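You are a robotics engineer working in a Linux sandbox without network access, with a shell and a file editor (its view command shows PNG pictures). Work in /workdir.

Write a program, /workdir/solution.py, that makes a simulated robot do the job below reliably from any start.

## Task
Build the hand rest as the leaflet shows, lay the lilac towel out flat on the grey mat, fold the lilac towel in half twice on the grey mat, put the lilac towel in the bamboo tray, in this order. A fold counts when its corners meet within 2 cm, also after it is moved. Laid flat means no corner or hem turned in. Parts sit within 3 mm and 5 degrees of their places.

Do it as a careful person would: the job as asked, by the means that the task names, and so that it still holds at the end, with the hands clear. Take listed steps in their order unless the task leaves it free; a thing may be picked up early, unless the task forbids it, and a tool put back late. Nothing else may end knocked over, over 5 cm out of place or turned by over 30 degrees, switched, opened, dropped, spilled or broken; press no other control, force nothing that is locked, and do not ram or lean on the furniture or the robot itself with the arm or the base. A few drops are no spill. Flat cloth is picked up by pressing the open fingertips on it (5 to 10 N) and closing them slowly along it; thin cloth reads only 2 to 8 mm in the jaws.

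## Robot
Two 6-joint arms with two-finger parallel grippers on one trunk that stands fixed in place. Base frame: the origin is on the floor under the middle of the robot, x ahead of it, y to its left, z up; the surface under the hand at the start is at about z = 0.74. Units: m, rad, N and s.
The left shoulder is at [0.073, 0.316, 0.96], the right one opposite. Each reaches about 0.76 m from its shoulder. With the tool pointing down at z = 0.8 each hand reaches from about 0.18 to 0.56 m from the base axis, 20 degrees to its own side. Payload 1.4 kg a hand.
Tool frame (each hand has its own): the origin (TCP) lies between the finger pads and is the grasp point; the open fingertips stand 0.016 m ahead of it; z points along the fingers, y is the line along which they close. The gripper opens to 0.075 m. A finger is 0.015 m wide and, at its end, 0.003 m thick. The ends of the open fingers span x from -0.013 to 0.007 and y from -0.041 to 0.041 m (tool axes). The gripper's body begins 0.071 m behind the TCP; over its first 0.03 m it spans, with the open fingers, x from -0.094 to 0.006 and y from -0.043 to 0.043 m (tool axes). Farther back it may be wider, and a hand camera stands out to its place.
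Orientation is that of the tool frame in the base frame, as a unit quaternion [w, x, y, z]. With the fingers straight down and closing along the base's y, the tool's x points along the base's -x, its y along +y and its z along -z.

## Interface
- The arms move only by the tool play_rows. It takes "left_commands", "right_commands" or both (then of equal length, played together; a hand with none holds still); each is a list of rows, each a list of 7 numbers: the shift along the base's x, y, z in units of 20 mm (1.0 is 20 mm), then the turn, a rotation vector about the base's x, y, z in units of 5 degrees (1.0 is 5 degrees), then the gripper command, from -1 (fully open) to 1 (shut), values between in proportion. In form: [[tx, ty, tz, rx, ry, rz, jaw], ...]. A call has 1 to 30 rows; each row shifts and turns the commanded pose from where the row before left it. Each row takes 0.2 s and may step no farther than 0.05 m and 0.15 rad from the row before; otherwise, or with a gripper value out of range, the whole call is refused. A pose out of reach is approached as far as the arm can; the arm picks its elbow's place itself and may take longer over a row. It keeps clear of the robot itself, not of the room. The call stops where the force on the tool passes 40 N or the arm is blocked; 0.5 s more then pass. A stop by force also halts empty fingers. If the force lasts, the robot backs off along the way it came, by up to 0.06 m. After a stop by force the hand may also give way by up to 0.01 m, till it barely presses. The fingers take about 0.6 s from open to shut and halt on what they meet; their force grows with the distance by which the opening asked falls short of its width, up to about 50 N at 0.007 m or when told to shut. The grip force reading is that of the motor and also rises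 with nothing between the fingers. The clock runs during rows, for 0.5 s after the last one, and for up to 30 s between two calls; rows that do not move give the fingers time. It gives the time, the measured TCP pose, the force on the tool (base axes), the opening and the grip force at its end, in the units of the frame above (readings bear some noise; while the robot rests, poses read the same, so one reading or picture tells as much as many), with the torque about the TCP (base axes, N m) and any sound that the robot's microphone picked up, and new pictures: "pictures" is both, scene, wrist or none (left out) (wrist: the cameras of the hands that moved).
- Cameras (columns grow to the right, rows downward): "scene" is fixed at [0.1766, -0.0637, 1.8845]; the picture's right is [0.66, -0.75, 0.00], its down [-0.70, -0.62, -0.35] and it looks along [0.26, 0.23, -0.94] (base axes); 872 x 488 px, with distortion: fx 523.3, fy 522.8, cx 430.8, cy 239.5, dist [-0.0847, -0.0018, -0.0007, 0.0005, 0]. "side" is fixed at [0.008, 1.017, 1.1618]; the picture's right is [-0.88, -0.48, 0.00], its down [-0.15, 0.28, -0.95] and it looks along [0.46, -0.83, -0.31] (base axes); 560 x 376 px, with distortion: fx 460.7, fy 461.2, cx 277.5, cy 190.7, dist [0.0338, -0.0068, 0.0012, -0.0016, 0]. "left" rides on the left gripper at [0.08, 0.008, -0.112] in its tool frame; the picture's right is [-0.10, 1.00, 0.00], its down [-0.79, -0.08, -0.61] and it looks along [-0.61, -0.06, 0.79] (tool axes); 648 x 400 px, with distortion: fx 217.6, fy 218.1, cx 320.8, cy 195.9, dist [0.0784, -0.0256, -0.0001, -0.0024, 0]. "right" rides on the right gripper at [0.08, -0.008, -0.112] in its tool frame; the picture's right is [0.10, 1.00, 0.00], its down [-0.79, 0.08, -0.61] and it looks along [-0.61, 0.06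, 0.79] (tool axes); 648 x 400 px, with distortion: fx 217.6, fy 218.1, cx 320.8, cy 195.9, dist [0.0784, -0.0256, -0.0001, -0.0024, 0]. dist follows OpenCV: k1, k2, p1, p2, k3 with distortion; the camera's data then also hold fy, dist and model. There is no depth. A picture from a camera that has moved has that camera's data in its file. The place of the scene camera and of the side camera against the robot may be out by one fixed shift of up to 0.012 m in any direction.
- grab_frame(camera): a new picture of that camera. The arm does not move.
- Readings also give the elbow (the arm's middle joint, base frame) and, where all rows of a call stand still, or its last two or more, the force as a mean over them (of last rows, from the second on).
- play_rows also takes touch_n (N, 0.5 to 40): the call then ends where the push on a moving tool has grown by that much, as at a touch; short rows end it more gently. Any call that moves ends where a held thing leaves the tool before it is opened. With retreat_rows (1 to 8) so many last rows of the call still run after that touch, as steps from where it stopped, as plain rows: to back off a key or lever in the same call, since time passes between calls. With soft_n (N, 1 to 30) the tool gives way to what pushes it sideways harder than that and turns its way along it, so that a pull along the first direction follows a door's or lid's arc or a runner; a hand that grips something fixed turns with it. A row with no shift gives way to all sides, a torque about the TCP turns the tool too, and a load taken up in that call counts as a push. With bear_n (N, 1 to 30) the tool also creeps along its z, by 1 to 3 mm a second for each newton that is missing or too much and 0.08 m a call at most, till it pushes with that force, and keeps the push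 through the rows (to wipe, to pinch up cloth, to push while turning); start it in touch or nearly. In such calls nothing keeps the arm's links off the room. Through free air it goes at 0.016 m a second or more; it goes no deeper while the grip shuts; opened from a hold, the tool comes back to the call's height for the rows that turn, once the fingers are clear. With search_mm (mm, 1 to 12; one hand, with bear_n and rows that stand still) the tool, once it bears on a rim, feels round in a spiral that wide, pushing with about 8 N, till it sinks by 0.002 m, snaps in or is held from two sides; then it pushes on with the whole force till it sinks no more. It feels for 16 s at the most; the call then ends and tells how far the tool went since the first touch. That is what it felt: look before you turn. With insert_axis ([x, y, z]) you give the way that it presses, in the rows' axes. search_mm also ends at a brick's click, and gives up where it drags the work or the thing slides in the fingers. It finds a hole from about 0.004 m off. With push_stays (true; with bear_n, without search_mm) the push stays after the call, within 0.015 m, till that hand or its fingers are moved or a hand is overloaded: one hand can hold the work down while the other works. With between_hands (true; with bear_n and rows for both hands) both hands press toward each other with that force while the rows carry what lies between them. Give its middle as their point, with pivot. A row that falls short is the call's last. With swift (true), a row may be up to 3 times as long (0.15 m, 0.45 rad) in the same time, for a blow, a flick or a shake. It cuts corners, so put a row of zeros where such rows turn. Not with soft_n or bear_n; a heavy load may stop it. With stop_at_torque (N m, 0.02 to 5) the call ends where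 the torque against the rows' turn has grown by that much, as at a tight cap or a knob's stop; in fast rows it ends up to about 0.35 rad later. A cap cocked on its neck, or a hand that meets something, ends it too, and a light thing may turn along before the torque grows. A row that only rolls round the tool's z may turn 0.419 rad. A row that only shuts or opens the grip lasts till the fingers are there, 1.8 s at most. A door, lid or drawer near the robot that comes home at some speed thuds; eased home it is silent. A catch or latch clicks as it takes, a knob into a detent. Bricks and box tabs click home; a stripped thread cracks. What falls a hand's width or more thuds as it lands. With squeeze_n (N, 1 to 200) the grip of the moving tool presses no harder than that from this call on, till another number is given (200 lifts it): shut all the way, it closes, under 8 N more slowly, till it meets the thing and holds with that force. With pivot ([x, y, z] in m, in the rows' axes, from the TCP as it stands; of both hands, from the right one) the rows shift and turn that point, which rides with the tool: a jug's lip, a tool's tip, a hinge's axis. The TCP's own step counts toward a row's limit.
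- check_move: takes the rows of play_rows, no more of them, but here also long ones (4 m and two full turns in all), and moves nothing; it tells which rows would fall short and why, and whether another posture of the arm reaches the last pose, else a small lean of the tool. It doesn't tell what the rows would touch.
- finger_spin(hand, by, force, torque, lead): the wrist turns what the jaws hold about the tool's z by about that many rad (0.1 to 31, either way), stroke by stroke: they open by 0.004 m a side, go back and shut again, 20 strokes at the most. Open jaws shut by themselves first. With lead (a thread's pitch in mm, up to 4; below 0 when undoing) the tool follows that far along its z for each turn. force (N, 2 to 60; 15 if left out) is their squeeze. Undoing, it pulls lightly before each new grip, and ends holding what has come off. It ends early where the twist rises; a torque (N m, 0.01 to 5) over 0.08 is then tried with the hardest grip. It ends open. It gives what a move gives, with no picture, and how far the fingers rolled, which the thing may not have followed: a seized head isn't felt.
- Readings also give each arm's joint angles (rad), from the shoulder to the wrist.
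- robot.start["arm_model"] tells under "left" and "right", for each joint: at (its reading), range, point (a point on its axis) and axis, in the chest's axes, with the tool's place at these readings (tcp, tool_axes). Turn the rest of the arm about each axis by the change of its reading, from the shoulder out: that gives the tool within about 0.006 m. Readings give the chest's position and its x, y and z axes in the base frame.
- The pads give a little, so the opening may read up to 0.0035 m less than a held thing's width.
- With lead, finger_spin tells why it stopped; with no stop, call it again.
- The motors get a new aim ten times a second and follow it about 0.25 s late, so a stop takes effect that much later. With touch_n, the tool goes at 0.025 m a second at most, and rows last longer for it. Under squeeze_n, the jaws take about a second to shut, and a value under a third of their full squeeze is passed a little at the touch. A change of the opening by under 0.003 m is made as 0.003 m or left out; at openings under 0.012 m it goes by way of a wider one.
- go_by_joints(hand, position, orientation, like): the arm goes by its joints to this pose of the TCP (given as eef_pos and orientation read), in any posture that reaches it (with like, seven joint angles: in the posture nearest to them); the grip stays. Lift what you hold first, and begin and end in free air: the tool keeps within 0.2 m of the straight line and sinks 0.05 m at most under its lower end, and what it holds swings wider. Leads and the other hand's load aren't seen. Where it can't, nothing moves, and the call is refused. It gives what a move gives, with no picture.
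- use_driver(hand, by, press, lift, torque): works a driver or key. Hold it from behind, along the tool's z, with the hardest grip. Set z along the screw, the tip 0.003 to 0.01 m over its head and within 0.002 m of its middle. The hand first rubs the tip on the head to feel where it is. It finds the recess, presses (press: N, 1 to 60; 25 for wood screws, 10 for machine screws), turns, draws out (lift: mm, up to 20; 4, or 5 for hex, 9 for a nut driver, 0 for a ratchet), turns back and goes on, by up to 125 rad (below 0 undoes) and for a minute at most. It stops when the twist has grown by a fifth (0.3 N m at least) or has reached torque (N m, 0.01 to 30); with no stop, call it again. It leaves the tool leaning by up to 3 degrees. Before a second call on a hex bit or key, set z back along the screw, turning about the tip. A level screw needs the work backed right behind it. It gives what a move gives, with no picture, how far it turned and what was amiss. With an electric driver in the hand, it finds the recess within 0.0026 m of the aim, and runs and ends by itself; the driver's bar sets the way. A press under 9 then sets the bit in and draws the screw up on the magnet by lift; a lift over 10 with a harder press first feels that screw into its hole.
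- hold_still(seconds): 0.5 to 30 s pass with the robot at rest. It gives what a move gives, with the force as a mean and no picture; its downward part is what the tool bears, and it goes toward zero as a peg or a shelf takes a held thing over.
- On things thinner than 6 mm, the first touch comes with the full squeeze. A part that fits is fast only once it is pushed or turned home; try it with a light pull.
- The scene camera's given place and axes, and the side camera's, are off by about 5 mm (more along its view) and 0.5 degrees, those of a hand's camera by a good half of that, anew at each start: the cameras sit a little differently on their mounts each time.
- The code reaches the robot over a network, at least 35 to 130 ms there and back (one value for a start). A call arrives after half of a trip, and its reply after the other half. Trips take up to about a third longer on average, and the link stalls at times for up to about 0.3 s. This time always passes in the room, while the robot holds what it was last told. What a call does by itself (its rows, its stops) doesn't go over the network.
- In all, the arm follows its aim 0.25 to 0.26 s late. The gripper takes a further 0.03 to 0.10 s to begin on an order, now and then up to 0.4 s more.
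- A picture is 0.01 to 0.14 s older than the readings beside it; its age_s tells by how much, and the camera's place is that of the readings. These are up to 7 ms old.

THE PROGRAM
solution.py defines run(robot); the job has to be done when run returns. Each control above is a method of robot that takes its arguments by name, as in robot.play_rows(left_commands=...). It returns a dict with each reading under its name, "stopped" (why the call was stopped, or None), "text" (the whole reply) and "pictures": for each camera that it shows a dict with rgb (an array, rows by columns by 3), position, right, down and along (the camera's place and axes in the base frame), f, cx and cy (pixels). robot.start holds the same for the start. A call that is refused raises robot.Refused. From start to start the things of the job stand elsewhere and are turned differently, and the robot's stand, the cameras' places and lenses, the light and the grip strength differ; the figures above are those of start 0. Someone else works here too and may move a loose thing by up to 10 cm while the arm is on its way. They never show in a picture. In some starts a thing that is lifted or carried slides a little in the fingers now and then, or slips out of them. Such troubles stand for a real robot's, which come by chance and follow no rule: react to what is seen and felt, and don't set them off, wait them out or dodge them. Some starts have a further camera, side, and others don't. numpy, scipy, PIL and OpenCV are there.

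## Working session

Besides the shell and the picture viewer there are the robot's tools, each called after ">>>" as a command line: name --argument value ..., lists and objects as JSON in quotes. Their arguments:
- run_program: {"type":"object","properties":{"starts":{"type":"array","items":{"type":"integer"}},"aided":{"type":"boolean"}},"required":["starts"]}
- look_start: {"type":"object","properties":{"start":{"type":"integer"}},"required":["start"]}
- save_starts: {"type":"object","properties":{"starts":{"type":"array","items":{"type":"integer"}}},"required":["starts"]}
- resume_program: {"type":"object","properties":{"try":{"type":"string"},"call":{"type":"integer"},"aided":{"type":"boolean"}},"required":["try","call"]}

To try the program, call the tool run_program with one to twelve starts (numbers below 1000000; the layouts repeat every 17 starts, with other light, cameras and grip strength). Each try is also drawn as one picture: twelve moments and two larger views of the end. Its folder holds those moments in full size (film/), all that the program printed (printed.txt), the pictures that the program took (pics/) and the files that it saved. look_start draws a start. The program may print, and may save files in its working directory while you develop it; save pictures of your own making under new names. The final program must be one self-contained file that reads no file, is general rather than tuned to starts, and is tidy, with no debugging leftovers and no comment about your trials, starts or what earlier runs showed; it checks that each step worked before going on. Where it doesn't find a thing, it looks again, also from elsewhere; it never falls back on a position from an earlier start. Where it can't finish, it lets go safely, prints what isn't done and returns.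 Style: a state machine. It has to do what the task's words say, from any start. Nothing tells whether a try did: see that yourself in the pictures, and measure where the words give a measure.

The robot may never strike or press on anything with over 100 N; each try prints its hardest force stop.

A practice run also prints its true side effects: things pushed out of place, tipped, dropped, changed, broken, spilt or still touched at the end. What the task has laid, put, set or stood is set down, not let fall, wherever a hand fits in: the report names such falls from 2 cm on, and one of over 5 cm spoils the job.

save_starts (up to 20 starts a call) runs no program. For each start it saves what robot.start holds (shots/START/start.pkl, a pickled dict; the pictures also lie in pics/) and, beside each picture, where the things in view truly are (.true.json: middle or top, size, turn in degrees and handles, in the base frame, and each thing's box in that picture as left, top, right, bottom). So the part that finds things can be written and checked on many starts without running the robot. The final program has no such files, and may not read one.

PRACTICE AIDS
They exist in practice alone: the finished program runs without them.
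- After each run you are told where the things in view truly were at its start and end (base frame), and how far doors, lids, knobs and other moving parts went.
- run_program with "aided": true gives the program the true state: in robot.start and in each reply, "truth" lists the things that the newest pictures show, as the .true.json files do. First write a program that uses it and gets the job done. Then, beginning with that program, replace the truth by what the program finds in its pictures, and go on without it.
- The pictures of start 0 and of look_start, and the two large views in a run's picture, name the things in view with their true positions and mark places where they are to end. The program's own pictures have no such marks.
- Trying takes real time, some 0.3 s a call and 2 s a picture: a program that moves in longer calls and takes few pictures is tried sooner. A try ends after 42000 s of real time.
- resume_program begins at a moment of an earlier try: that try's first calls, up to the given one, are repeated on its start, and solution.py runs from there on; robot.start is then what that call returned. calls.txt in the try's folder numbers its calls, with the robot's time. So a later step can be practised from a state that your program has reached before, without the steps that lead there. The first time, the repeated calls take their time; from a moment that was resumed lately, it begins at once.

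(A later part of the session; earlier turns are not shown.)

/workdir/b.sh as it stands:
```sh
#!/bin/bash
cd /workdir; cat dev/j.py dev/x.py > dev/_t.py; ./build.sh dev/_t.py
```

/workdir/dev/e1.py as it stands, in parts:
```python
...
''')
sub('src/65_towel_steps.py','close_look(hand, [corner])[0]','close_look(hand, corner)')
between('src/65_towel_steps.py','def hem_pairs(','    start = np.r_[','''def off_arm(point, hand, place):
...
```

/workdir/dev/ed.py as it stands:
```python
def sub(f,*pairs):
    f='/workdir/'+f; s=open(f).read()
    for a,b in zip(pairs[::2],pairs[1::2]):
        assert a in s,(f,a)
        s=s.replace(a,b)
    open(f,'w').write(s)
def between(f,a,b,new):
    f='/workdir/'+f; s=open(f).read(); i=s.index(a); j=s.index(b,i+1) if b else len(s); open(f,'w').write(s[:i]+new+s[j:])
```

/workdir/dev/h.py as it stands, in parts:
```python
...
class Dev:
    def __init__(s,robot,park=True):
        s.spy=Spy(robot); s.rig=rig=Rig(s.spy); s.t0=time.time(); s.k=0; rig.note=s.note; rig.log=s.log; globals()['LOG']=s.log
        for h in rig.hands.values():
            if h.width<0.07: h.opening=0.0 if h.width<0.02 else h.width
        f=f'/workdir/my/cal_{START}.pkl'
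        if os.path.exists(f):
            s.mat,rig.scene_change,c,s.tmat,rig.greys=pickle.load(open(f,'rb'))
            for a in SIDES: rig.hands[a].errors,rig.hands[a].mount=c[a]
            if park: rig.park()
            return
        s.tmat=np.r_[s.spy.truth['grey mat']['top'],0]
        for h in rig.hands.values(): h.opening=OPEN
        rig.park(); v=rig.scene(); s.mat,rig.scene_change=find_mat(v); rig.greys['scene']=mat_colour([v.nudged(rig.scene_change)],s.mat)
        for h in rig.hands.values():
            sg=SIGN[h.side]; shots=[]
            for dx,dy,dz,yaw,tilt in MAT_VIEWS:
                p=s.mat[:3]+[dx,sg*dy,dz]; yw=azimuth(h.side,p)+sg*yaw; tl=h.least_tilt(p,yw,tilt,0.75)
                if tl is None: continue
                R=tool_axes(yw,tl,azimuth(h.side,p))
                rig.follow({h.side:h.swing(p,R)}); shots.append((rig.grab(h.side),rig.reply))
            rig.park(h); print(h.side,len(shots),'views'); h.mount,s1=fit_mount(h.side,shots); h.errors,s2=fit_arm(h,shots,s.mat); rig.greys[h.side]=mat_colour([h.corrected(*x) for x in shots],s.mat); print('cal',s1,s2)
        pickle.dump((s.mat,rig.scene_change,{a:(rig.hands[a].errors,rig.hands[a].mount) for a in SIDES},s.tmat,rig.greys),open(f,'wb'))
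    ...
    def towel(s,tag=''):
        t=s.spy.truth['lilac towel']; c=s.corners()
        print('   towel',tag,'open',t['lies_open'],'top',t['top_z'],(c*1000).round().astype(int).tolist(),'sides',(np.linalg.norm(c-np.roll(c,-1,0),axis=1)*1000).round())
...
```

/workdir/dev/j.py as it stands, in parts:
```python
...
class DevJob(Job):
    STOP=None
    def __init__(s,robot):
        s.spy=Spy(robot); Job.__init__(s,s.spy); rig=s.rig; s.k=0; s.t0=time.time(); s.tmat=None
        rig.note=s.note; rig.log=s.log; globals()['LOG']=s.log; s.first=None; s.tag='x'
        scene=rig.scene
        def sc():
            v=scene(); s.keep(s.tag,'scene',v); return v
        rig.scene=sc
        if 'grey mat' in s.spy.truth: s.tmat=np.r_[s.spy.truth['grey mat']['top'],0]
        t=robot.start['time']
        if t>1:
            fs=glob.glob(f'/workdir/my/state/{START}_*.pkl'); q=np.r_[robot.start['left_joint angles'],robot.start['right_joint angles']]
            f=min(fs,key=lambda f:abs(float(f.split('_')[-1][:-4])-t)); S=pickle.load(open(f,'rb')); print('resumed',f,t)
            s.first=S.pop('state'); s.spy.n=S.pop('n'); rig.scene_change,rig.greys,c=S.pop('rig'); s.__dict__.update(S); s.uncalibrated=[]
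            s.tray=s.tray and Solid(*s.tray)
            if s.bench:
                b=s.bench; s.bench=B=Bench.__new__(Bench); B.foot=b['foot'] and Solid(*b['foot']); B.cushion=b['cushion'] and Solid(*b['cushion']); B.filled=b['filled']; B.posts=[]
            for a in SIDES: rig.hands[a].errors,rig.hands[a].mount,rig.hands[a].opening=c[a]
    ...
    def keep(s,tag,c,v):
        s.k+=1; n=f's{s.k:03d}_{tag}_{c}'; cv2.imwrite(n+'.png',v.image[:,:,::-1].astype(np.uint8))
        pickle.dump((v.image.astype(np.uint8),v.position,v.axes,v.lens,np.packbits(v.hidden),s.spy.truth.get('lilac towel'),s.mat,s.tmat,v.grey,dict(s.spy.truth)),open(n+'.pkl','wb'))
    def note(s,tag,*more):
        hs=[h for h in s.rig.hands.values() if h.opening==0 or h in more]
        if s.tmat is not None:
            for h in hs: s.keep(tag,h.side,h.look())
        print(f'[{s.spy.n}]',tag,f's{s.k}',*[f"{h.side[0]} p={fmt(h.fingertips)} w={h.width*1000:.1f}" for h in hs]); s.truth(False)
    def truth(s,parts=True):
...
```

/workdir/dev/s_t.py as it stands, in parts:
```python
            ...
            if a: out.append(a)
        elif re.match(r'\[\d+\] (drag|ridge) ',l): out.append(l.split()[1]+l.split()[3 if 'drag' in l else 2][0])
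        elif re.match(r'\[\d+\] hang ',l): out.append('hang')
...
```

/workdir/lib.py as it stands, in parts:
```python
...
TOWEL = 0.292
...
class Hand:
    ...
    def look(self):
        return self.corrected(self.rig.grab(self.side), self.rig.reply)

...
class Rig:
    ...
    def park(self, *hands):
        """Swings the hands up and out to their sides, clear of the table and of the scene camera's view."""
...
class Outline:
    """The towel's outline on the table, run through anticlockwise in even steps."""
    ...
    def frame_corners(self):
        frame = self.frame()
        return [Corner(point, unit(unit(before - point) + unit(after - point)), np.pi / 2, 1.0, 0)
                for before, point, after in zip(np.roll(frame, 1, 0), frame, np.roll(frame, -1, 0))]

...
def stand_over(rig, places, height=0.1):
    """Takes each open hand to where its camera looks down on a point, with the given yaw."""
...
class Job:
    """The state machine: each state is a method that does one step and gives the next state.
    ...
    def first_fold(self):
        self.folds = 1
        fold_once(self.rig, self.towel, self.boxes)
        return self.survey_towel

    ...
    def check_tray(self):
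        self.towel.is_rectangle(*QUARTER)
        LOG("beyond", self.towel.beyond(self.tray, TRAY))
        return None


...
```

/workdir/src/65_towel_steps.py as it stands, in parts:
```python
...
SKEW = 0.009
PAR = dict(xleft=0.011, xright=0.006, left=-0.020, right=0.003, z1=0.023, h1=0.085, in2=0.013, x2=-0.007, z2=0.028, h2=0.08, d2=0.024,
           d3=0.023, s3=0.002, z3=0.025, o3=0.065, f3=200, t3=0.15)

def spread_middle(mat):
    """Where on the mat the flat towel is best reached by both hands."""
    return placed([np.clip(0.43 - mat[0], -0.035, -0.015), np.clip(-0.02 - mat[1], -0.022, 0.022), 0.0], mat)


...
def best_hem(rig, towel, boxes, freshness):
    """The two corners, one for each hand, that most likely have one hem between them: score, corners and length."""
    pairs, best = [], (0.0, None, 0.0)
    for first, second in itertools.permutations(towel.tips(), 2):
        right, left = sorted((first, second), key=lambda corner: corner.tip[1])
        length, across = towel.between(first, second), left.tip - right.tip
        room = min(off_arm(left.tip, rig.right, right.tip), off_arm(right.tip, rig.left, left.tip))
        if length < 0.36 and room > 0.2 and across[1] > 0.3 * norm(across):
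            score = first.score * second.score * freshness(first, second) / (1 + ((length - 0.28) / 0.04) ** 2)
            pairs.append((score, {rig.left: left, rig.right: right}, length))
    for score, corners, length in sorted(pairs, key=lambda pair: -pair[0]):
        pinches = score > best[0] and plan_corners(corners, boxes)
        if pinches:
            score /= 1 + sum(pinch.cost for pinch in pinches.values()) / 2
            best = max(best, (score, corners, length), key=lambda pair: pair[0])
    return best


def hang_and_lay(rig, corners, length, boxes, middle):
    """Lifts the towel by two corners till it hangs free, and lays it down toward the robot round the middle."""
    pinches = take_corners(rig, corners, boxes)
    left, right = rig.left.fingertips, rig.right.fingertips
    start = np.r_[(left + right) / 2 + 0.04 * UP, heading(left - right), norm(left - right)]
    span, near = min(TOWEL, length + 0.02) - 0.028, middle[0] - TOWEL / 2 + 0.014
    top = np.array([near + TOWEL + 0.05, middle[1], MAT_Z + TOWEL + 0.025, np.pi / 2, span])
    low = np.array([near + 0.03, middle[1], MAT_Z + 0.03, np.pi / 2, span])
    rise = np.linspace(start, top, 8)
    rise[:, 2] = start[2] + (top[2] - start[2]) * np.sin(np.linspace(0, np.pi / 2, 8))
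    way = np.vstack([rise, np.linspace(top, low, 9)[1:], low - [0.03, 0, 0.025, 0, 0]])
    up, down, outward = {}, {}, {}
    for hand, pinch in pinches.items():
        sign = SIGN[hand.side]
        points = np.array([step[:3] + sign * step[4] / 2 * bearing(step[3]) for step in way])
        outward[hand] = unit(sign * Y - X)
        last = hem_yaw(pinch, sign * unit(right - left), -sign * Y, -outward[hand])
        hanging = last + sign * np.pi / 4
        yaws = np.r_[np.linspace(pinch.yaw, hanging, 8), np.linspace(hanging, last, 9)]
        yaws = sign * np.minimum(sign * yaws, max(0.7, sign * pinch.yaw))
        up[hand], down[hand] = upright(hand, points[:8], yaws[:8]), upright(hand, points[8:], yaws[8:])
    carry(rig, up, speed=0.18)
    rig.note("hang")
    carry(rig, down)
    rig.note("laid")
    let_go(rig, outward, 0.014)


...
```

View /workdir/my/a.png

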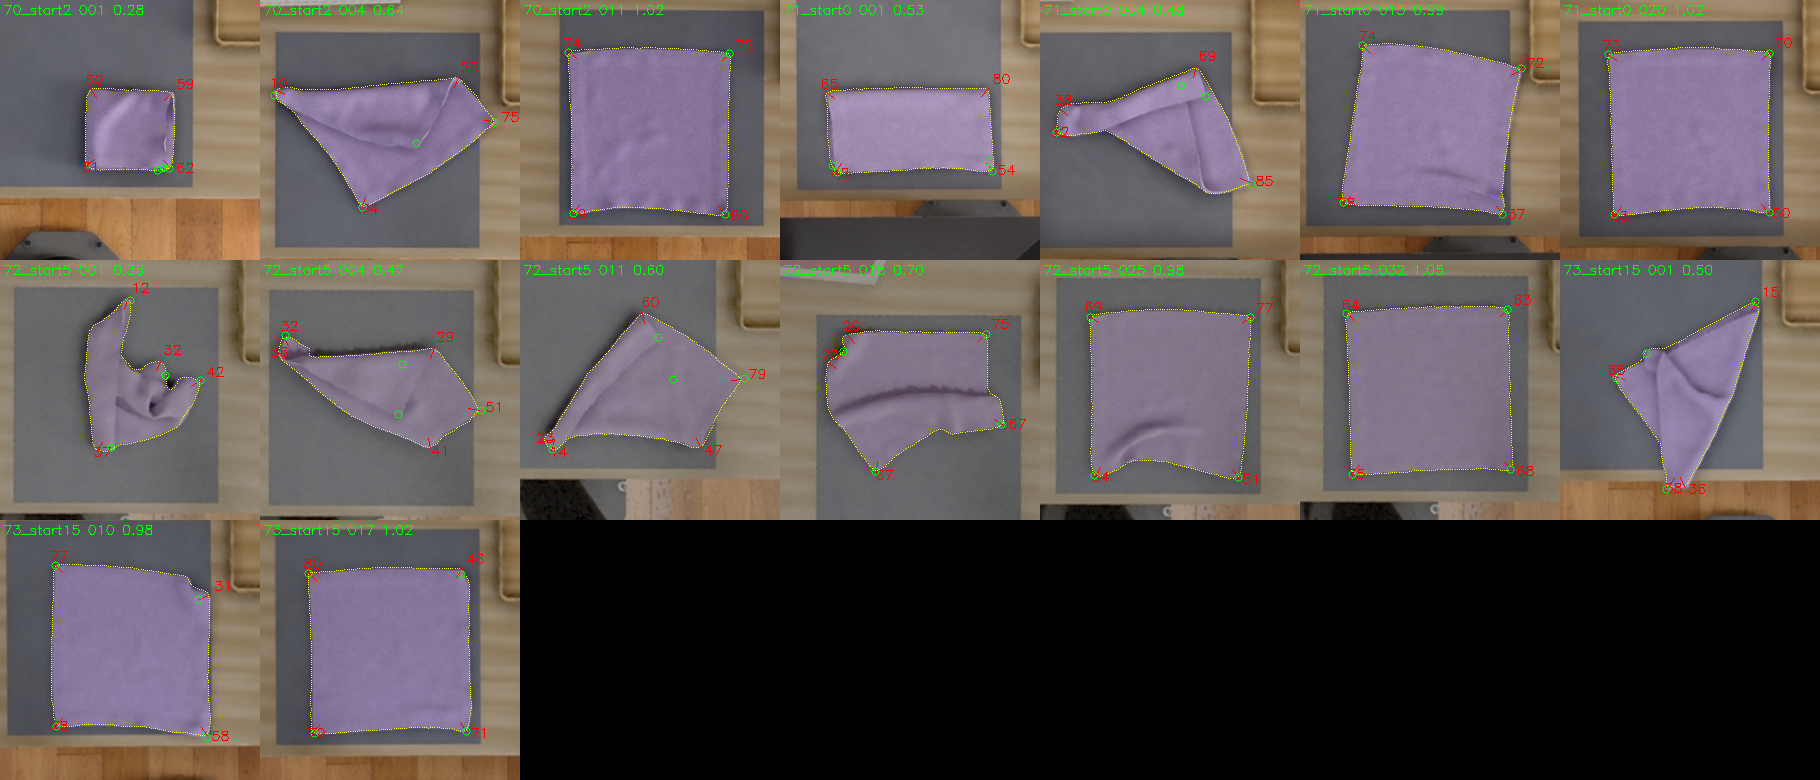

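```bash
cd /workdir && grep -n -B12 -A4 "stopped on its way" runs/072_start5/log.txt | cut -c1-260; cat dev/s_r.py dev/s_h.py
```

```text
48-[271] look right (422 -244 745) (2 -4 0) 0.925
49-[274] touch (549 -57 753) (419 -237 743)
50-[275] bear (552 -60 751) (419 -237 742)
51-[277] shut (545 -76 745) (417 -223 742)
52-[280] pinched s13 l p=(542 -73 753) w=2.3 r p=(418 -223 752) w=2.4
53-     T open 0.64 (499 -88 751) (423 -224 762) (419 -114 744) (342 151 748) gaps 
54-[282] off (1 -6 3) (0 7 1)
55-[284] hang s15 l p=(641 80 1061) w=2.2 r p=(640 -119 1059) w=2.4
56-     T open 0.13 (627 54 1049) (629 -112 1067) (662 -117 787) (625 146 788) gaps 
57-   !! 285 ['right hand out of reach, approached as far as the arm can: row 10 (row 10: the arm would meet the other arm; short by 0.004 m and 0.017 rad)']
58-[287] trouble s17 l p=(455 78 875) w=2.2 r p=(455 -120 877) w=2.4
59-     T open 0.58 (440 59 864) (452 -112 889) (617 -128 752) (586 135 744) gaps 
60:spread towel: a hand with the towel was stopped on its way
61-== recover call 287 t=425.3 real=406
62-   !! 288 ['left hand out of reach, approached as far as the arm can: row 1 (row 1: the arm would meet the other arm; short by 0.008 m and 0.035 rad)', 'right hand out of reach, approached as far as the arm can: row 1 (row 1: the arm would meet the other ar
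63-   !stop 288 stopped in row 1 (left hand): the arm was blocked (forearm on the other arm); the commanded pose is now the measured one
64-== survey_towel call 291 t=434.2 real=421
from vis import *
import re
def parse(l): return np.array([[int(x) for x in m.split()] for m in re.findall(r'\(([-\d ]+)\)',l)])
f=lambda v:'%4d%4d%4d'%tuple(v)
rows=[]
for d in sorted(sum((glob.glob(f'/workdir/runs/{a}_start*') for a in sys.argv[1:]),[])):
    L=open(d+'/log.txt').read().split('\n'); st=None
    for i,l in enumerate(L):
        if l.startswith('== '): st=l.split()[1]
        if st=='first_fold' and ' pinched ' in l and ' l p' in l and ' r p' in l: pin=(parse(l),parse(L[i+1]),int(l.split()[2][1:]))
        if st=='first_fold' and ' folded ' in l:
            P=parse(l); H=parse(L[i+1]); k=int(l.split()[2][1:]); W=re.findall(r'w=([\d.]+)',l)
            j=next(j for j in range(i,len(L)) if re.match(r'   s\d+ area',L[j])); A=parse(L[j+1])
            for s,side in enumerate(SIDES):
                o=np.argsort(-H[:,1]*SIGN[side])[:2]; t,b=o[np.argsort(-H[o,2])]
                v=load(glob.glob(f'{d}/s{k-1+s:03d}_*.pkl')[0])[0]; v0=load(glob.glob(f'{d}/s{pin[2]-1+s:03d}_*.pkl')[0])[0]
                yw=lambda v:np.degrees(heading(np.cross(UP,v.axes[:,0] if abs(np.linalg.det(v.axes)-1)<.1 else v.axes[0])))
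                m=[1,SIGN[side],1]
                rows.append((-(A[t]-H[t])[0],f"{d[-11:].replace('start',''):8s}{side[0]} w{W[s]} pinch T-p{f((pin[1][t]-pin[0][s])*m)} | p-B{f((P[s]-H[b])*m)} | T-p{f((H[t]-P[s])*m)} | jump{f((A[t]-H[t])*m)} | end-p{f((A[t]-P[s])*m)} | T-B{f((A[t]-A[b])*m)} | yaw {yw(v0)*SIGN[side]:4.0f} {yw(v)*SIGN[side]:4.0f} p{f(P[s])} s{k-1+s}"))
for r in sorted(rows): print(r[1])
from vis import *
import re
# fold 2: corners relative to the near right one, before, held, after, in the tray
def parse(l): return np.array([[int(x) for x in m.split()] for m in re.findall(r'\(([-\d ]+)\)',l)])
for d in sorted(sum((glob.glob(f'/workdir/runs/{a}_start*') for a in sys.argv[1:]),[]),key=lambda d:(d.split('/')[-1][:3],int(d.split('start')[1]))):
    L=open(d+'/log.txt').read().split('\n'); st=None; order=None; last=None; out=''; act=None
    f=lambda v:'%3d%4d'%tuple(v[:2])
    for i,l in enumerate(L):
        if l.startswith('== '):
            st=l.split()[1]
            if st=='first_fold':
                c=last; m=c.mean(0); order=[int(np.argmax((c-m)[:,:2]@v)) for v in ([-1,1],[1,1],[1,-1],[-1,-1])]
            if st=='second_fold' and order:
                c=last[order]; out+=f"\n{d[-11:].replace('start','').strip('/'):7s}L{f(c[1]-c[0])} R{f(c[2]-c[3])}"
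            if st in('first_fold','second_fold','put_away','spread_towel'): act=st; done=False
            if st=='spread_towel': order=None
        if l.startswith('     T open'):
            last=c=parse(l); tag=L[i-1].split()[1]
            if order is None or done: continue
            c=c[order]; G=max(norm((a-b)[:2]) for a in c for b in c)
            S=lambda ks:' '.join(f(c[k]-c[3])+',' for k in ks)
            if act=='second_fold' and tag=='folded': out+=f" |h {S((1,0))} {L[i-1].split()[3]} {L[i-1].split()[-1]}"
            if act in('second_fold','put_away') and tag=='area': out+=f" |{act[0]} {S((2,1,0))} G{G:.0f}"; done=True
    print(out,end='')
```

```bash
cd /workdir && python3 - <<'E'
import sys; sys.path.insert(0,'dev')
from ed import *
sub('src/65_towel_steps.py','if length < 0.36 and room','if 0.24 < length < 0.36 and room','min(TOWEL, length + 0.02) - 0.028','np.clip(length + 0.015, 0.27, TOWEL) - 0.028')
E
python3 dev/s_h.py 048 052; echo; python3 dev/s_r.py 048 052 047 | cut -c1-150
```

```text
048_0  L -1 -10 R  8  -7 |h  -3   8,   6  14, l w=4.2 |s   8  -8,  -4   6,   3  11, G20 |p  -7   7, -16  16, -15  22, G27
048_1  L 11  -8 R  1  -3 |h   7   5,   0  20, l w=4.0 |s   0   0,   2   0,  -6  19, G21 |p  -9   1,  -4 -12, -14   5, G20
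048_2  L -3 -11 R -7  -4 |h  -4  14,   8  14, l w=4.3 |s  -7  -7,  -4   9,   3   7, G17 |p  -7 -11, -12   0, -10   3, G14
048_3  L-16  -7 R -4  -2 |h -14   8,   6  15, l w=4.0 |s  -7  -3, -13   4,   7  12, G22 |p -17  -3, -25   4, -15  19, G25
048_4  L-15 -12 R  3  -7 |h   1  -4,  24  19, l w=4.2 |s   3  -8,  -3  -7,  16   5, G22 |p  -3 -12, -11 -11,   1  -8, G16
048_6  L  2  -7 R -5  -7 |h  -5   2,  -5  16, l w=3.9 |s  -6  -8,  -6  -1,  -6  15, G23 |p -11  -6, -14  -3, -14  14, G20
048_7  L  0  -7 R -5  -3 |h  -5   8,   1  14, l w=4.2 |s  -3  -7,  -6   2,   0   9, G16 |p -45 -29, -48 -30, -50 -21, G57
048_9  L  0  -7 R  8   0 |h  -7  14,   1  18, l w=4.1 |s   7  -1,  -7  12,  -2  16, G19 |p  -3 -28, -17 -13, -17  -6, G28
048_13 L  1  -7 R -7  -2 |h  -5   9,   1  15, l w=4.2 |s  -7  -4,  -6   4,  -1  11, G16 |p  -2 -16,  -5 -14,  -2 -10, G16
048_15 L  4  -9 R-18  -3 |h -13  10, -19  20, l w=4.3 |s -18  -3, -15   6, -20  22, G30 |p -18  -3, -15   6, -20  22, G30 |p -18  -3, -15   6, -20  22, G30 |p -18  -3, -15   6, -20  22, G30
048_16 L -5  -3 R-25   1 |h -23   5,  -7  15, l w=4.2 |s -24   2, -25   2, -10  16, G25 |p -34 -14, -40  -6, -34  14, G40
052_0  L-12  -9 R-18  -7 |h -19  -5,  -7   5, l w=4.2 |s -18  -7, -21 -10,  -9   0, G23 |p -22  -2, -32  -8, -20   3, G33
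052_2  L  1  -7 R  2 -11 |h   4 -16,   9  -8, l w=5.0 |s   4  -8,   3 -22,   6 -12, G22 |p  -6  -5,  -8 -24, -10 -17, G25
052_4  L -5 -16 R  0 -13 |h  -2 -16,   8   1, l w=4.2 |s  -2 -16,  -4 -18,   6 -10, G18 |p -14 -20, -19 -21, -16 -13, G28
052_7  L  0 -16 R -3  -8 |h  -4  -9,   8  -1, l w=4.2 |s -11 -10,  -4 -10,   2  -3, G15
052_9  L  7  -6 R  6  -6 |h   2  -6,  -6   4, l w=4.1 |s   3  -6,   0 -11,  -7   3, G16 |p  -2 -13,  -8 -22, -15  -6, G23
052_10 L-18 -13 R -7  -5 |h  -4 -15,  15  -3, l w=4.2 |s  -7  -6,  -8 -18,  12 -11, G21 |p -42-177, -46-188, -50-171, G194
052_11 L -9 -14 R-12 -20 |h  -5 -27,   2 -15, l w=4.1 |s -13 -17,  -5 -33,   1 -19, G33 |p -96-129, -104-145, -99-127, G178
052_12 L -6 -16 R-11 -12 |h -13 -11,  -3  -7, l w=4.2 |s -12 -10, -13 -18,  -5 -11, G22
052_16 L -2  -3 R  0  -9 |h   0  -8,   5   0, l w=4.2 |s   1 -12,  -1 -18,   2  -3, G18 |p  -7  -8, -13 -16, -13   1, G21
/048_9  r w2.6 pinch T-p   1   0   1 | p-B  11  -3  11 | T-p   0  -1  -2 | jump  -1   5  12 | end-p  -1   4  10 | T-B   8   0  15 | yaw  131   54 p 26
047_14  r w1.8 pinch T-p   1  -1   1 | p-B   3  -1  11 | T-p  -2  -3   1 | jump  -1   6  -3 | end-p  -3   3  -2 | T-B   0   2   8 | yaw  134   41 p 29
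/048_0  r w2.1 pinch T-p  -1   3   3 | p-B  12  -1  11 | T-p  -1   1   3 | jump  -2   8  -4 | end-p  -3   9  -1 | T-B   8   7   7 | yaw  133   38 p 26
047_12  r w1.5 pinch T-p  -4   0   3 | p-B   9  -4  12 | T-p  -3   1   0 | jump  -2   7  -2 | end-p  -5   8  -2 | T-B   4   4   9 | yaw  131   38 p 30
/047_5  r w2.2 pinch T-p   0   0   3 | p-B   6  -2  12 | T-p  -2  -1   3 | jump  -4   7  -3 | end-p  -6   6   0 | T-B   0   4   9 | yaw  134   40 p 29
/052_2  r w1.8 pinch T-p  -1   4   3 | p-B   7   0  20 | T-p  -1   1   2 | jump  -4  10  -6 | end-p  -5  11  -4 | T-B   2  11  16 | yaw  131   48 p 35
/052_9  r w1.5 pinch T-p   1   1   4 | p-B  10  -3  14 | T-p   0  -1   3 | jump  -4  10  -6 | end-p  -4   9  -3 | T-B   6   6  10 | yaw  129   79 p 26
/047_9  r w2.6 pinch T-p   0   2  -1 | p-B   9  -2  11 | T-p   0  -1  -2 | jump  -5   7  10 | end-p  -5   6   8 | T-B   4   4  17 | yaw  132   63 p 26
/048_3  r w1.5 pinch T-p  -1   0  -2 | p-B  -1  -7  10 | T-p   2  -1  -2 | jump  -5   9   9 | end-p  -3   8   7 | T-B  -4   2  17 | yaw  134   39 p 34
/047_9  r w2.6 pinch T-p   0   3   4 | p-B   9   1  13 | T-p   0  -2   4 | jump  -6  10  -1 | end-p  -6   8   3 | T-B   2   8  14 | yaw  129   54 p 26
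/047_1  r w1.9 pinch T-p   0   1   2 | p-B  15  -3  11 | T-p  -1   3   3 | jump  -7  11  -5 | end-p  -8  14  -2 | T-B   7  11   9 | yaw  135   40 p 33
/047_3  r w2.3 pinch T-p  -5   4   3 | p-B   3   0  11 | T-p   3   1   5 | jump  -7  11  -3 | end-p  -4  12   2 | T-B  -1  12  12 | yaw  135   40 p 34
/047_6  r w1.9 pinch T-p  -3   6   4 | p-B   1  -2  11 | T-p   2  -1   6 | jump  -7  12  -5 | end-p  -5  11   1 | T-B  -4   9  12 | yaw  128   39 p 30
/047_8  r w2.0 pinch T-p   0   4   7 | p-B   3  -1  12 | T-p   0  -2   5 | jump  -7  11  -7 | end-p  -7   9  -2 | T-B  -4   8   8 | yaw  132   41 p 29
/048_7  r w2.1 pinch T-p   4   0   6 | p-B   5  -6   9 | T-p  -3  -3   4 | jump  -7  12  -7 | end-p -10   9  -3 | T-B  -5   3   9 | yaw  133   42 p 30
052_16  r w1.7 pinch T-p  -2   3   4 | p-B   9   0  20 | T-p  -2  -4   4 | jump  -7  13 -16 | end-p  -9   9 -12 | T-B   0   9   8 | yaw  133   39 p 30
/047_2  r w2.2 pinch T-p   1   5   7 | p-B   8   1  12 | T-p   0   0   8 | jump  -8  12  -5 | end-p  -8  12   3 | T-B   9   8  14 | yaw  128   47 p 36
/047_4  r w2.0 pinch T-p  -1   2   3 | p-B   9   1  11 | T-p   2  -1   1 | jump  -8  10  -2 | end-p  -6   9  -1 | T-B   3  10  10 | yaw  134   57 p 24
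/048_1  r w2.1 pinch T-p  -2   3   1 | p-B   9  -7  12 | T-p   0   2   2 | jump  -8   8  -7 | end-p  -8  10  -5 | T-B   1   3   6 | yaw  132   39 p 33
/048_4  r w2.0 pinch T-p   1   0   0 | p-B  10  -4  12 | T-p   1  -1  -1 | jump  -8  12  -1 | end-p  -7  11  -2 | T-B   3   7   9 | yaw  133   39 p 24
/047_4  r w2.0 pinch T-p  -1   2   0 | p-B   5   0  11 | T-p   2  -1  -1 | jump  -9  10  -2 | end-p  -7   9  -3 | T-B  -2   9   8 | yaw  131   39 p 25
/047_9  l w1.9 pinch T-p   1   1   1 | p-B   6 -24   3 | T-p  -2   2   1 | jump  -9   5  -6 | end-p -11   7  -5 | T-B  -4 -17  -1 | yaw  135   58 p 25
/048_1  l w1.9 pinch T-p -11   3  -2 | p-B   9 -22  10 | T-p  11   4  -1 | jump  -9  10   3 | end-p   2  14   2 | T-B  11  -8  12 | yaw  130   45 p 34
/048_6  l w2.1 pinch T-p  -5   3   1 | p-B  12 -19   7 | T-p  -1   3   0 | jump  -9   9   1 | end-p -10  12   1 | T-B   2  -7   7 | yaw  131   40 p 30
047_14  l w2.1 pinch T-p  -1   1   0 | p-B   7 -22   9 | T-p  -4   2   0 | jump  -9  10   1 | end-p -13  12   1 | T-B  -7 -10   7 | yaw  134   40 p 29
048_13  r w2.2 pinch T-p  -1   2   4 | p-B   2  -6   9 | T-p   0  -1   5 | jump  -9   9  -9 | end-p  -9   8  -4 | T-B  -7   2   7 | yaw  130   41 p 29
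/047_6  l w2.1 pinch T-p  -4   2   0 | p-B   9 -23   3 | T-p   0   3   0 | jump -10  10   3 | end-p -10  13   3 | T-B   0 -11   9 | yaw  136   39 p 30
/047_8  l w2.2 pinch T-p  -2   2   0 | p-B   6 -23   8 | T-p  -1   2   0 | jump -10  11   0 | end-p -11  13   0 | T-B  -5 -10   7 | yaw  133   40 p 29
/048_0  l w2.4 pinch T-p   0   3   6 | p-B  12 -19   7 | T-p  -3   1   6 | jump -10   8  -4 | end-p -13   9   2 | T-B  -1 -10   7 | yaw  134   46 p 26
048_13  l w2.1 pinch T-p   0   2   3 | p-B  15 -21   6 | T-p  -4   4   1 | jump -10  10   1 | end-p -14  14   2 | T-B   1  -7   6 | yaw  136   40 p 30
/047_2  l w2.2 pinch T-p  -4   2   0 | p-B  14 -25  10 | T-p  -1   3  -2 | jump -11   7   2 | end-p -12  10   0 | T-B   2 -14   8 | yaw  138   43 p 34
/047_3  l w2.1 pinch T-p  -4   2  -1 | p-B   4 -23   6 | T-p   0   0   0 | jump -11   8  -2 | end-p -11   8  -2 | T-B  -8 -15   2 | yaw  135   54 p 34
/048_6  r w2.3 pinch T-p  -3   5   7 | p-B   8   0  12 | T-p  -1  -3   8 | jump -11  10  -7 | end-p -12   7   1 | T-B  -5   7  13 | yaw  131   41 p 29
/048_7  l w2.5 pinch T-p  -2   0   1 | p-B  11 -18   7 | T-p   1   1   1 | jump -11  10  -1 | end-p -10  11   0 | T-B   0  -7   7 | yaw  135   40 p 30
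/048_9  l w2.2 pinch T-p  -1   3   3 | p-B  14 -18   8 | T-p  -3   3   4 | jump -11   8  -4 | end-p -14  11   0 | T-B   0  -7   8 | yaw  136   50 p 26
/052_2  l w2.2 pinch T-p  -4   2   1 | p-B  15 -17  16 | T-p  -3   1  -1 | jump -11   9 -10 | end-p -14  10 -11 | T-B   1  -7   5 | yaw  134   40 p 35
047_11  l w2.1 pinch T-p  -1   1   2 | p-B   5 -22   6 | T-p  -3   0   2 | jump -11  10  -3 | end-p -14  10  -1 | T-B  -9 -12   6 | yaw  136   41 p 29
/047_1  l w2.1 pinch T-p  -9   2  -2 | p-B   2 -23   9 | T-p   8   6  -2 | jump -12  12   1 | end-p  -4  18  -1 | T-B  -2  -4   6 | yaw  132   44 p 34
/047_5  l w2.2 pinch T-p  -3   3   5 | p-B   8 -21   2 | T-p  -3   3   8 | jump -12   9  -7 | end-p -15  12   1 | T-B  -7  -9   4 | yaw  136   40 p 29
/048_2  l w2.5 pinch T-p  -3   1   0 | p-B  11 -20   6 | T-p  -2   0  -2 | jump -12   9  -1 | end-p -14   9  -3 | T-B  -3 -11   2 | yaw  133   41 p 35
/047_5  l w2.3 pinch T-p  -3   6   6 | p-B   6 -23   7 | T-p  -3   4   8 | jump -13  14  -6 | end-p -16  18   2 | T-B -10  -5  10 | yaw  125   32 p 29
/047_5  r w2.3 pinch T-p   0   1   7 | p-B   7   0  12 | T-p  -1  -3   7 | jump -13   6 -13 | end-p -14   3  -6 | T-B  -7   3   6 | yaw  139   64 p 25
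/052_4  r w2.0 pinch T-p  -1   1   1 | p-B  11   0  20 | T-p   3  -2   2 | jump -14  15  -8 | end-p -11  13  -6 | T-B   0  13  14 | yaw  132   48 p 25
052_10  r w2.1 pinch T-p  -2   1   4 | p-B   8  -2  16 | T-p  -2  -1   4 | jump -14   8 -16 | end-p -16   7 -12 | T-B  -7   5   8 | yaw  133   73 p 29
/052_7  l w2.1 pinch T-p  -2   1  -2 | p-B  13 -23  14 | T-p   2   3   0 | jump -15   4  -7 | end-p -13   7  -7 | T-B   0 -16   7 | yaw  133   39 p 30
/052_7  r w2.5 pinch T-p   1   1  -2 | p-B  11  -3  19 | T-p   1  -3  -3 | jump -15  14   5 | end-p -14  11   2 | T-B  -3   8  20 | yaw  134   42 p 30
052_16  l w2.2 pinch T-p -22   6  -1 | p-B  12 -18  15 | T-p   1   4   3 | jump -15  12 -13 | end-p -14  16 -10 | T-B  -2  -3   8 | yaw  135   65 p 30
047_11  r w1.5 pinch T-p -14   3   0 | p-B   4  -4  12 | T-p   5   1   4 | jump -16  19  -5 | end-p -11  20  -1 | T-B  -7  16  10 | yaw  130   42 p 30
/052_4  l w2.0 pinch T-p   0   2  -4 | p-B  12 -18  19 | T-p   0   1   3 | jump -17   1  -8 | end-p -17   2  -5 | T-B  -5 -16  14 | yaw  134   39 p 25
052_12  l w2.3 pinch T-p  -4   2   5 | p-B  13 -19  13 | T-p  -2  -1   6 | jump -17   4 -16 | end-p -19   3 -10 | T-B  -6 -16   3 | yaw  135   40 p 30
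047_12  l w1.5 pinch T-p  -2  -1  -1 | p-B  16 -22  12 | T-p  -1  -1  -2 | jump -18   7  -2 | end-p -19   6  -4 | T-B  -3 -16   5 | yaw  137   40 p 30
048_15  l w2.0 pinch T-p  -1   2  -1 | p-B  22 -18   2 | T-p   0   0  -1 | jump -18  10  -4 | end-p -18  10  -5 | T-B   4  -9   0 | yaw  134   64 p 37
052_11  l w2.0 pinch T-p  -3   3   2 | p-B  12 -20  16 | T-p  -3   0   4 | jump -18   6 -14 | end-p -21   6 -10 | T-B  -9 -14   7 | yaw  135   41 p 29
052_12  r w1.5 pinch T-p  -8   3   1 | p-B   8  -6  20 | T-p   0   1   1 | jump -19  17  -8 | end-p -19  18  -7 | T-B -11  12  13 | yaw  129   38 p 30
/052_9  l w2.2 pinch T-p  -1   3   3 | p-B  30 -20  25 | T-p  -3   3   4 | jump -20  11 -24 | end-p -23  14 -20 | T-B   7  -6   5 | yaw  135   79 p 27
/048_3  l w2.3 pinch T-p  -3   3   1 | p-B   5 -21   9 | T-p   1  -1   3 | jump -23  16  -8 | end-p -22  15  -5 | T-B -16  -7   6 | yaw  131   55 p 35
/052_0  l w2.4 pinch T-p   3   3   6 | p-B  12 -21  20 | T-p  -1   1   8 | jump -23  11 -20 | end-p -24  12 -12 | T-B -12  -9   8 | yaw  135   46 p 26
048_16  l w2.0 pinch T-p -25   9   0 | p-B  14 -22   7 | T-p   3   6   4 | jump -23  14 -10 | end-p -20  20  -6 | T-B  -5  -3   3 | yaw  133   65 p 31
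/048_2  r w2.2 pinch T-p  -1   3   3 | p-B  16  -6  13 | T-p   1   1   3 | jump -24  10  -7 | end-p -23  11  -4 | T-B  -7   4   9 | yaw  132   48 p 36
052_11  r w1.5 pinch T-p -14   1   1 | p-B   7  -2  19 | T-p   6  -1   5 | jump -25  24 -16 | end-p -19  23 -11 | T-B -12  20  10 | yaw  131   40 p 30
/048_4  l w2.5 pinch T-p   1   3  -4 | p-B  16 -20  12 | T-p  -1   3   5 | jump -28   4 -15 | end-p -29   7 -10 | T-B -15 -12   0 | yaw  136   40 p 24
/047_4  l w2.2 pinch T-p   1   3  -6 | p-B  11 -24  11 | T-p   0   2   3 | jump -29   6  -8 | end-p -29   8  -5 | T-B -18 -16   6 | yaw  132   37 p 25
/047_4  l w2.2 pinch T-p   2   0  -3 | p-B  14 -21  13 | T-p  -3  -1   2 | jump -30   6 -13 | end-p -33   5 -11 | T-B -19 -16   1 | yaw  135   40 p 25
/047_9  l w2.2 pinch T-p  -1   1  -1 | p-B  22 -21  10 | T-p   0   3  -1 | jump -30   3  -6 | end-p -30   6  -7 | T-B  -8 -14   4 | yaw  136   50 p 26
048_16  r w2.2 pinch T-p   1   1  -4 | p-B   6  -8  14 | T-p   0  -7  -5 | jump -31  14   0 | end-p -31   7  -5 | T-B -25  -1   9 | yaw  135   40 p 30
052_10  l w1.8 pinch T-p   0   2   1 | p-B  16 -19  21 | T-p  -2   0  -1 | jump -31   6 -20 | end-p -33   6 -21 | T-B -18 -13  -1 | yaw  134   65 p 29
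/052_0  r w1.8 pinch T-p  -1   4   4 | p-B  15  -2  18 | T-p   1  -1   3 | jump -33  10 -20 | end-p -32   9 -17 | T-B -18   7   2 | yaw  129   36 p 27
048_15  r w1.7 pinch T-p -11   8  -3 | p-B   8  -6  13 | T-p   7   1   4 | jump -33   9 -16 | end-p -26  10 -12 | T-B -18   3   1 | yaw  136   40 p 36
```

```bash
cd /workdir && python3 - <<'E'
import sys; sys.path.insert(0,'dev')
from ed import *
between('src/65_towel_steps.py','PAR = dict(','def spread_middle','''PAR = dict(xleft=0.007, xright=0.011, left=-0.020, right=0.004, z1=0.015, h1=0.085, in2=0.021, x2=0.003, z2=0.028, h2=0.08, d2=0.024,
           d3=0.031, s3=0.002, z3=0.035, o3=0.065, f3=200, t3=0.15)


''')
sub('dev/j.py',"        if 'grey mat' in s.spy.truth:","""        for h in rig.hands.values():
            def lk(h=h,look=h.look):
                v=look()
                if s.tag in s.KEEP and not s.noting: s.keep(s.tag,h.side,v)
                return v
            h.look=lk
        if 'grey mat' in s.spy.truth:""","    STOP=None\n","    STOP=None; noting=False; KEEP=('first_fold','second_fold','put_away','check_tray','straighten_fold','check_folds')\n",
"            for h in hs: s.keep(tag,h.side,h.look())\n","            s.noting=True\n            for h in hs: s.keep(tag,h.side,h.look())\n            s.noting=False\n")
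sub('dev/s_t.py',"l.split()[1]+l.split()[3 if 'drag' in l else 2][0]","l.split()[1]")
E
cat > dev/x.py <<'E'
DevJob.MOST_TRIES=dict(Job.MOST_TRIES,spread_towel=8,put_away=2,second_fold=2,first_fold=2,survey_parts=16)
def _ff(s):
    c=s.towel.frame_corners(); r=Job.first_fold(s); rig=s.rig
    for h in (0.1,0.05):
        stand_over(rig,{rig.left:(c[3].tip+0.03*X,0.6),rig.right:(c[0].tip+0.03*X,-0.6)},h)
        rig.left.look(); rig.right.look()
    return r
_ff.__name__='first_fold'; DevJob.first_fold=_ff
def _ct(s):
    c=s.towel.frame_corners()[0]; rig=s.rig
    for h,y in ((0.1,0.78),(0.06,0.0)):
        stand_over(rig,{rig.right:(c.tip+0.02*c.inward,y)},h); rig.right.look()
    rig.park()
    return Job.check_tray(s)
_ct.__name__='check_tray'; DevJob.check_tray=_ct
_r=Outline.is_rectangle
Outline.is_rectangle=lambda s,d,w,t: _r(s,d,w,t if d>0.2 else t+0.012)
E
./b.sh
```

```text
2433 solution.py
```

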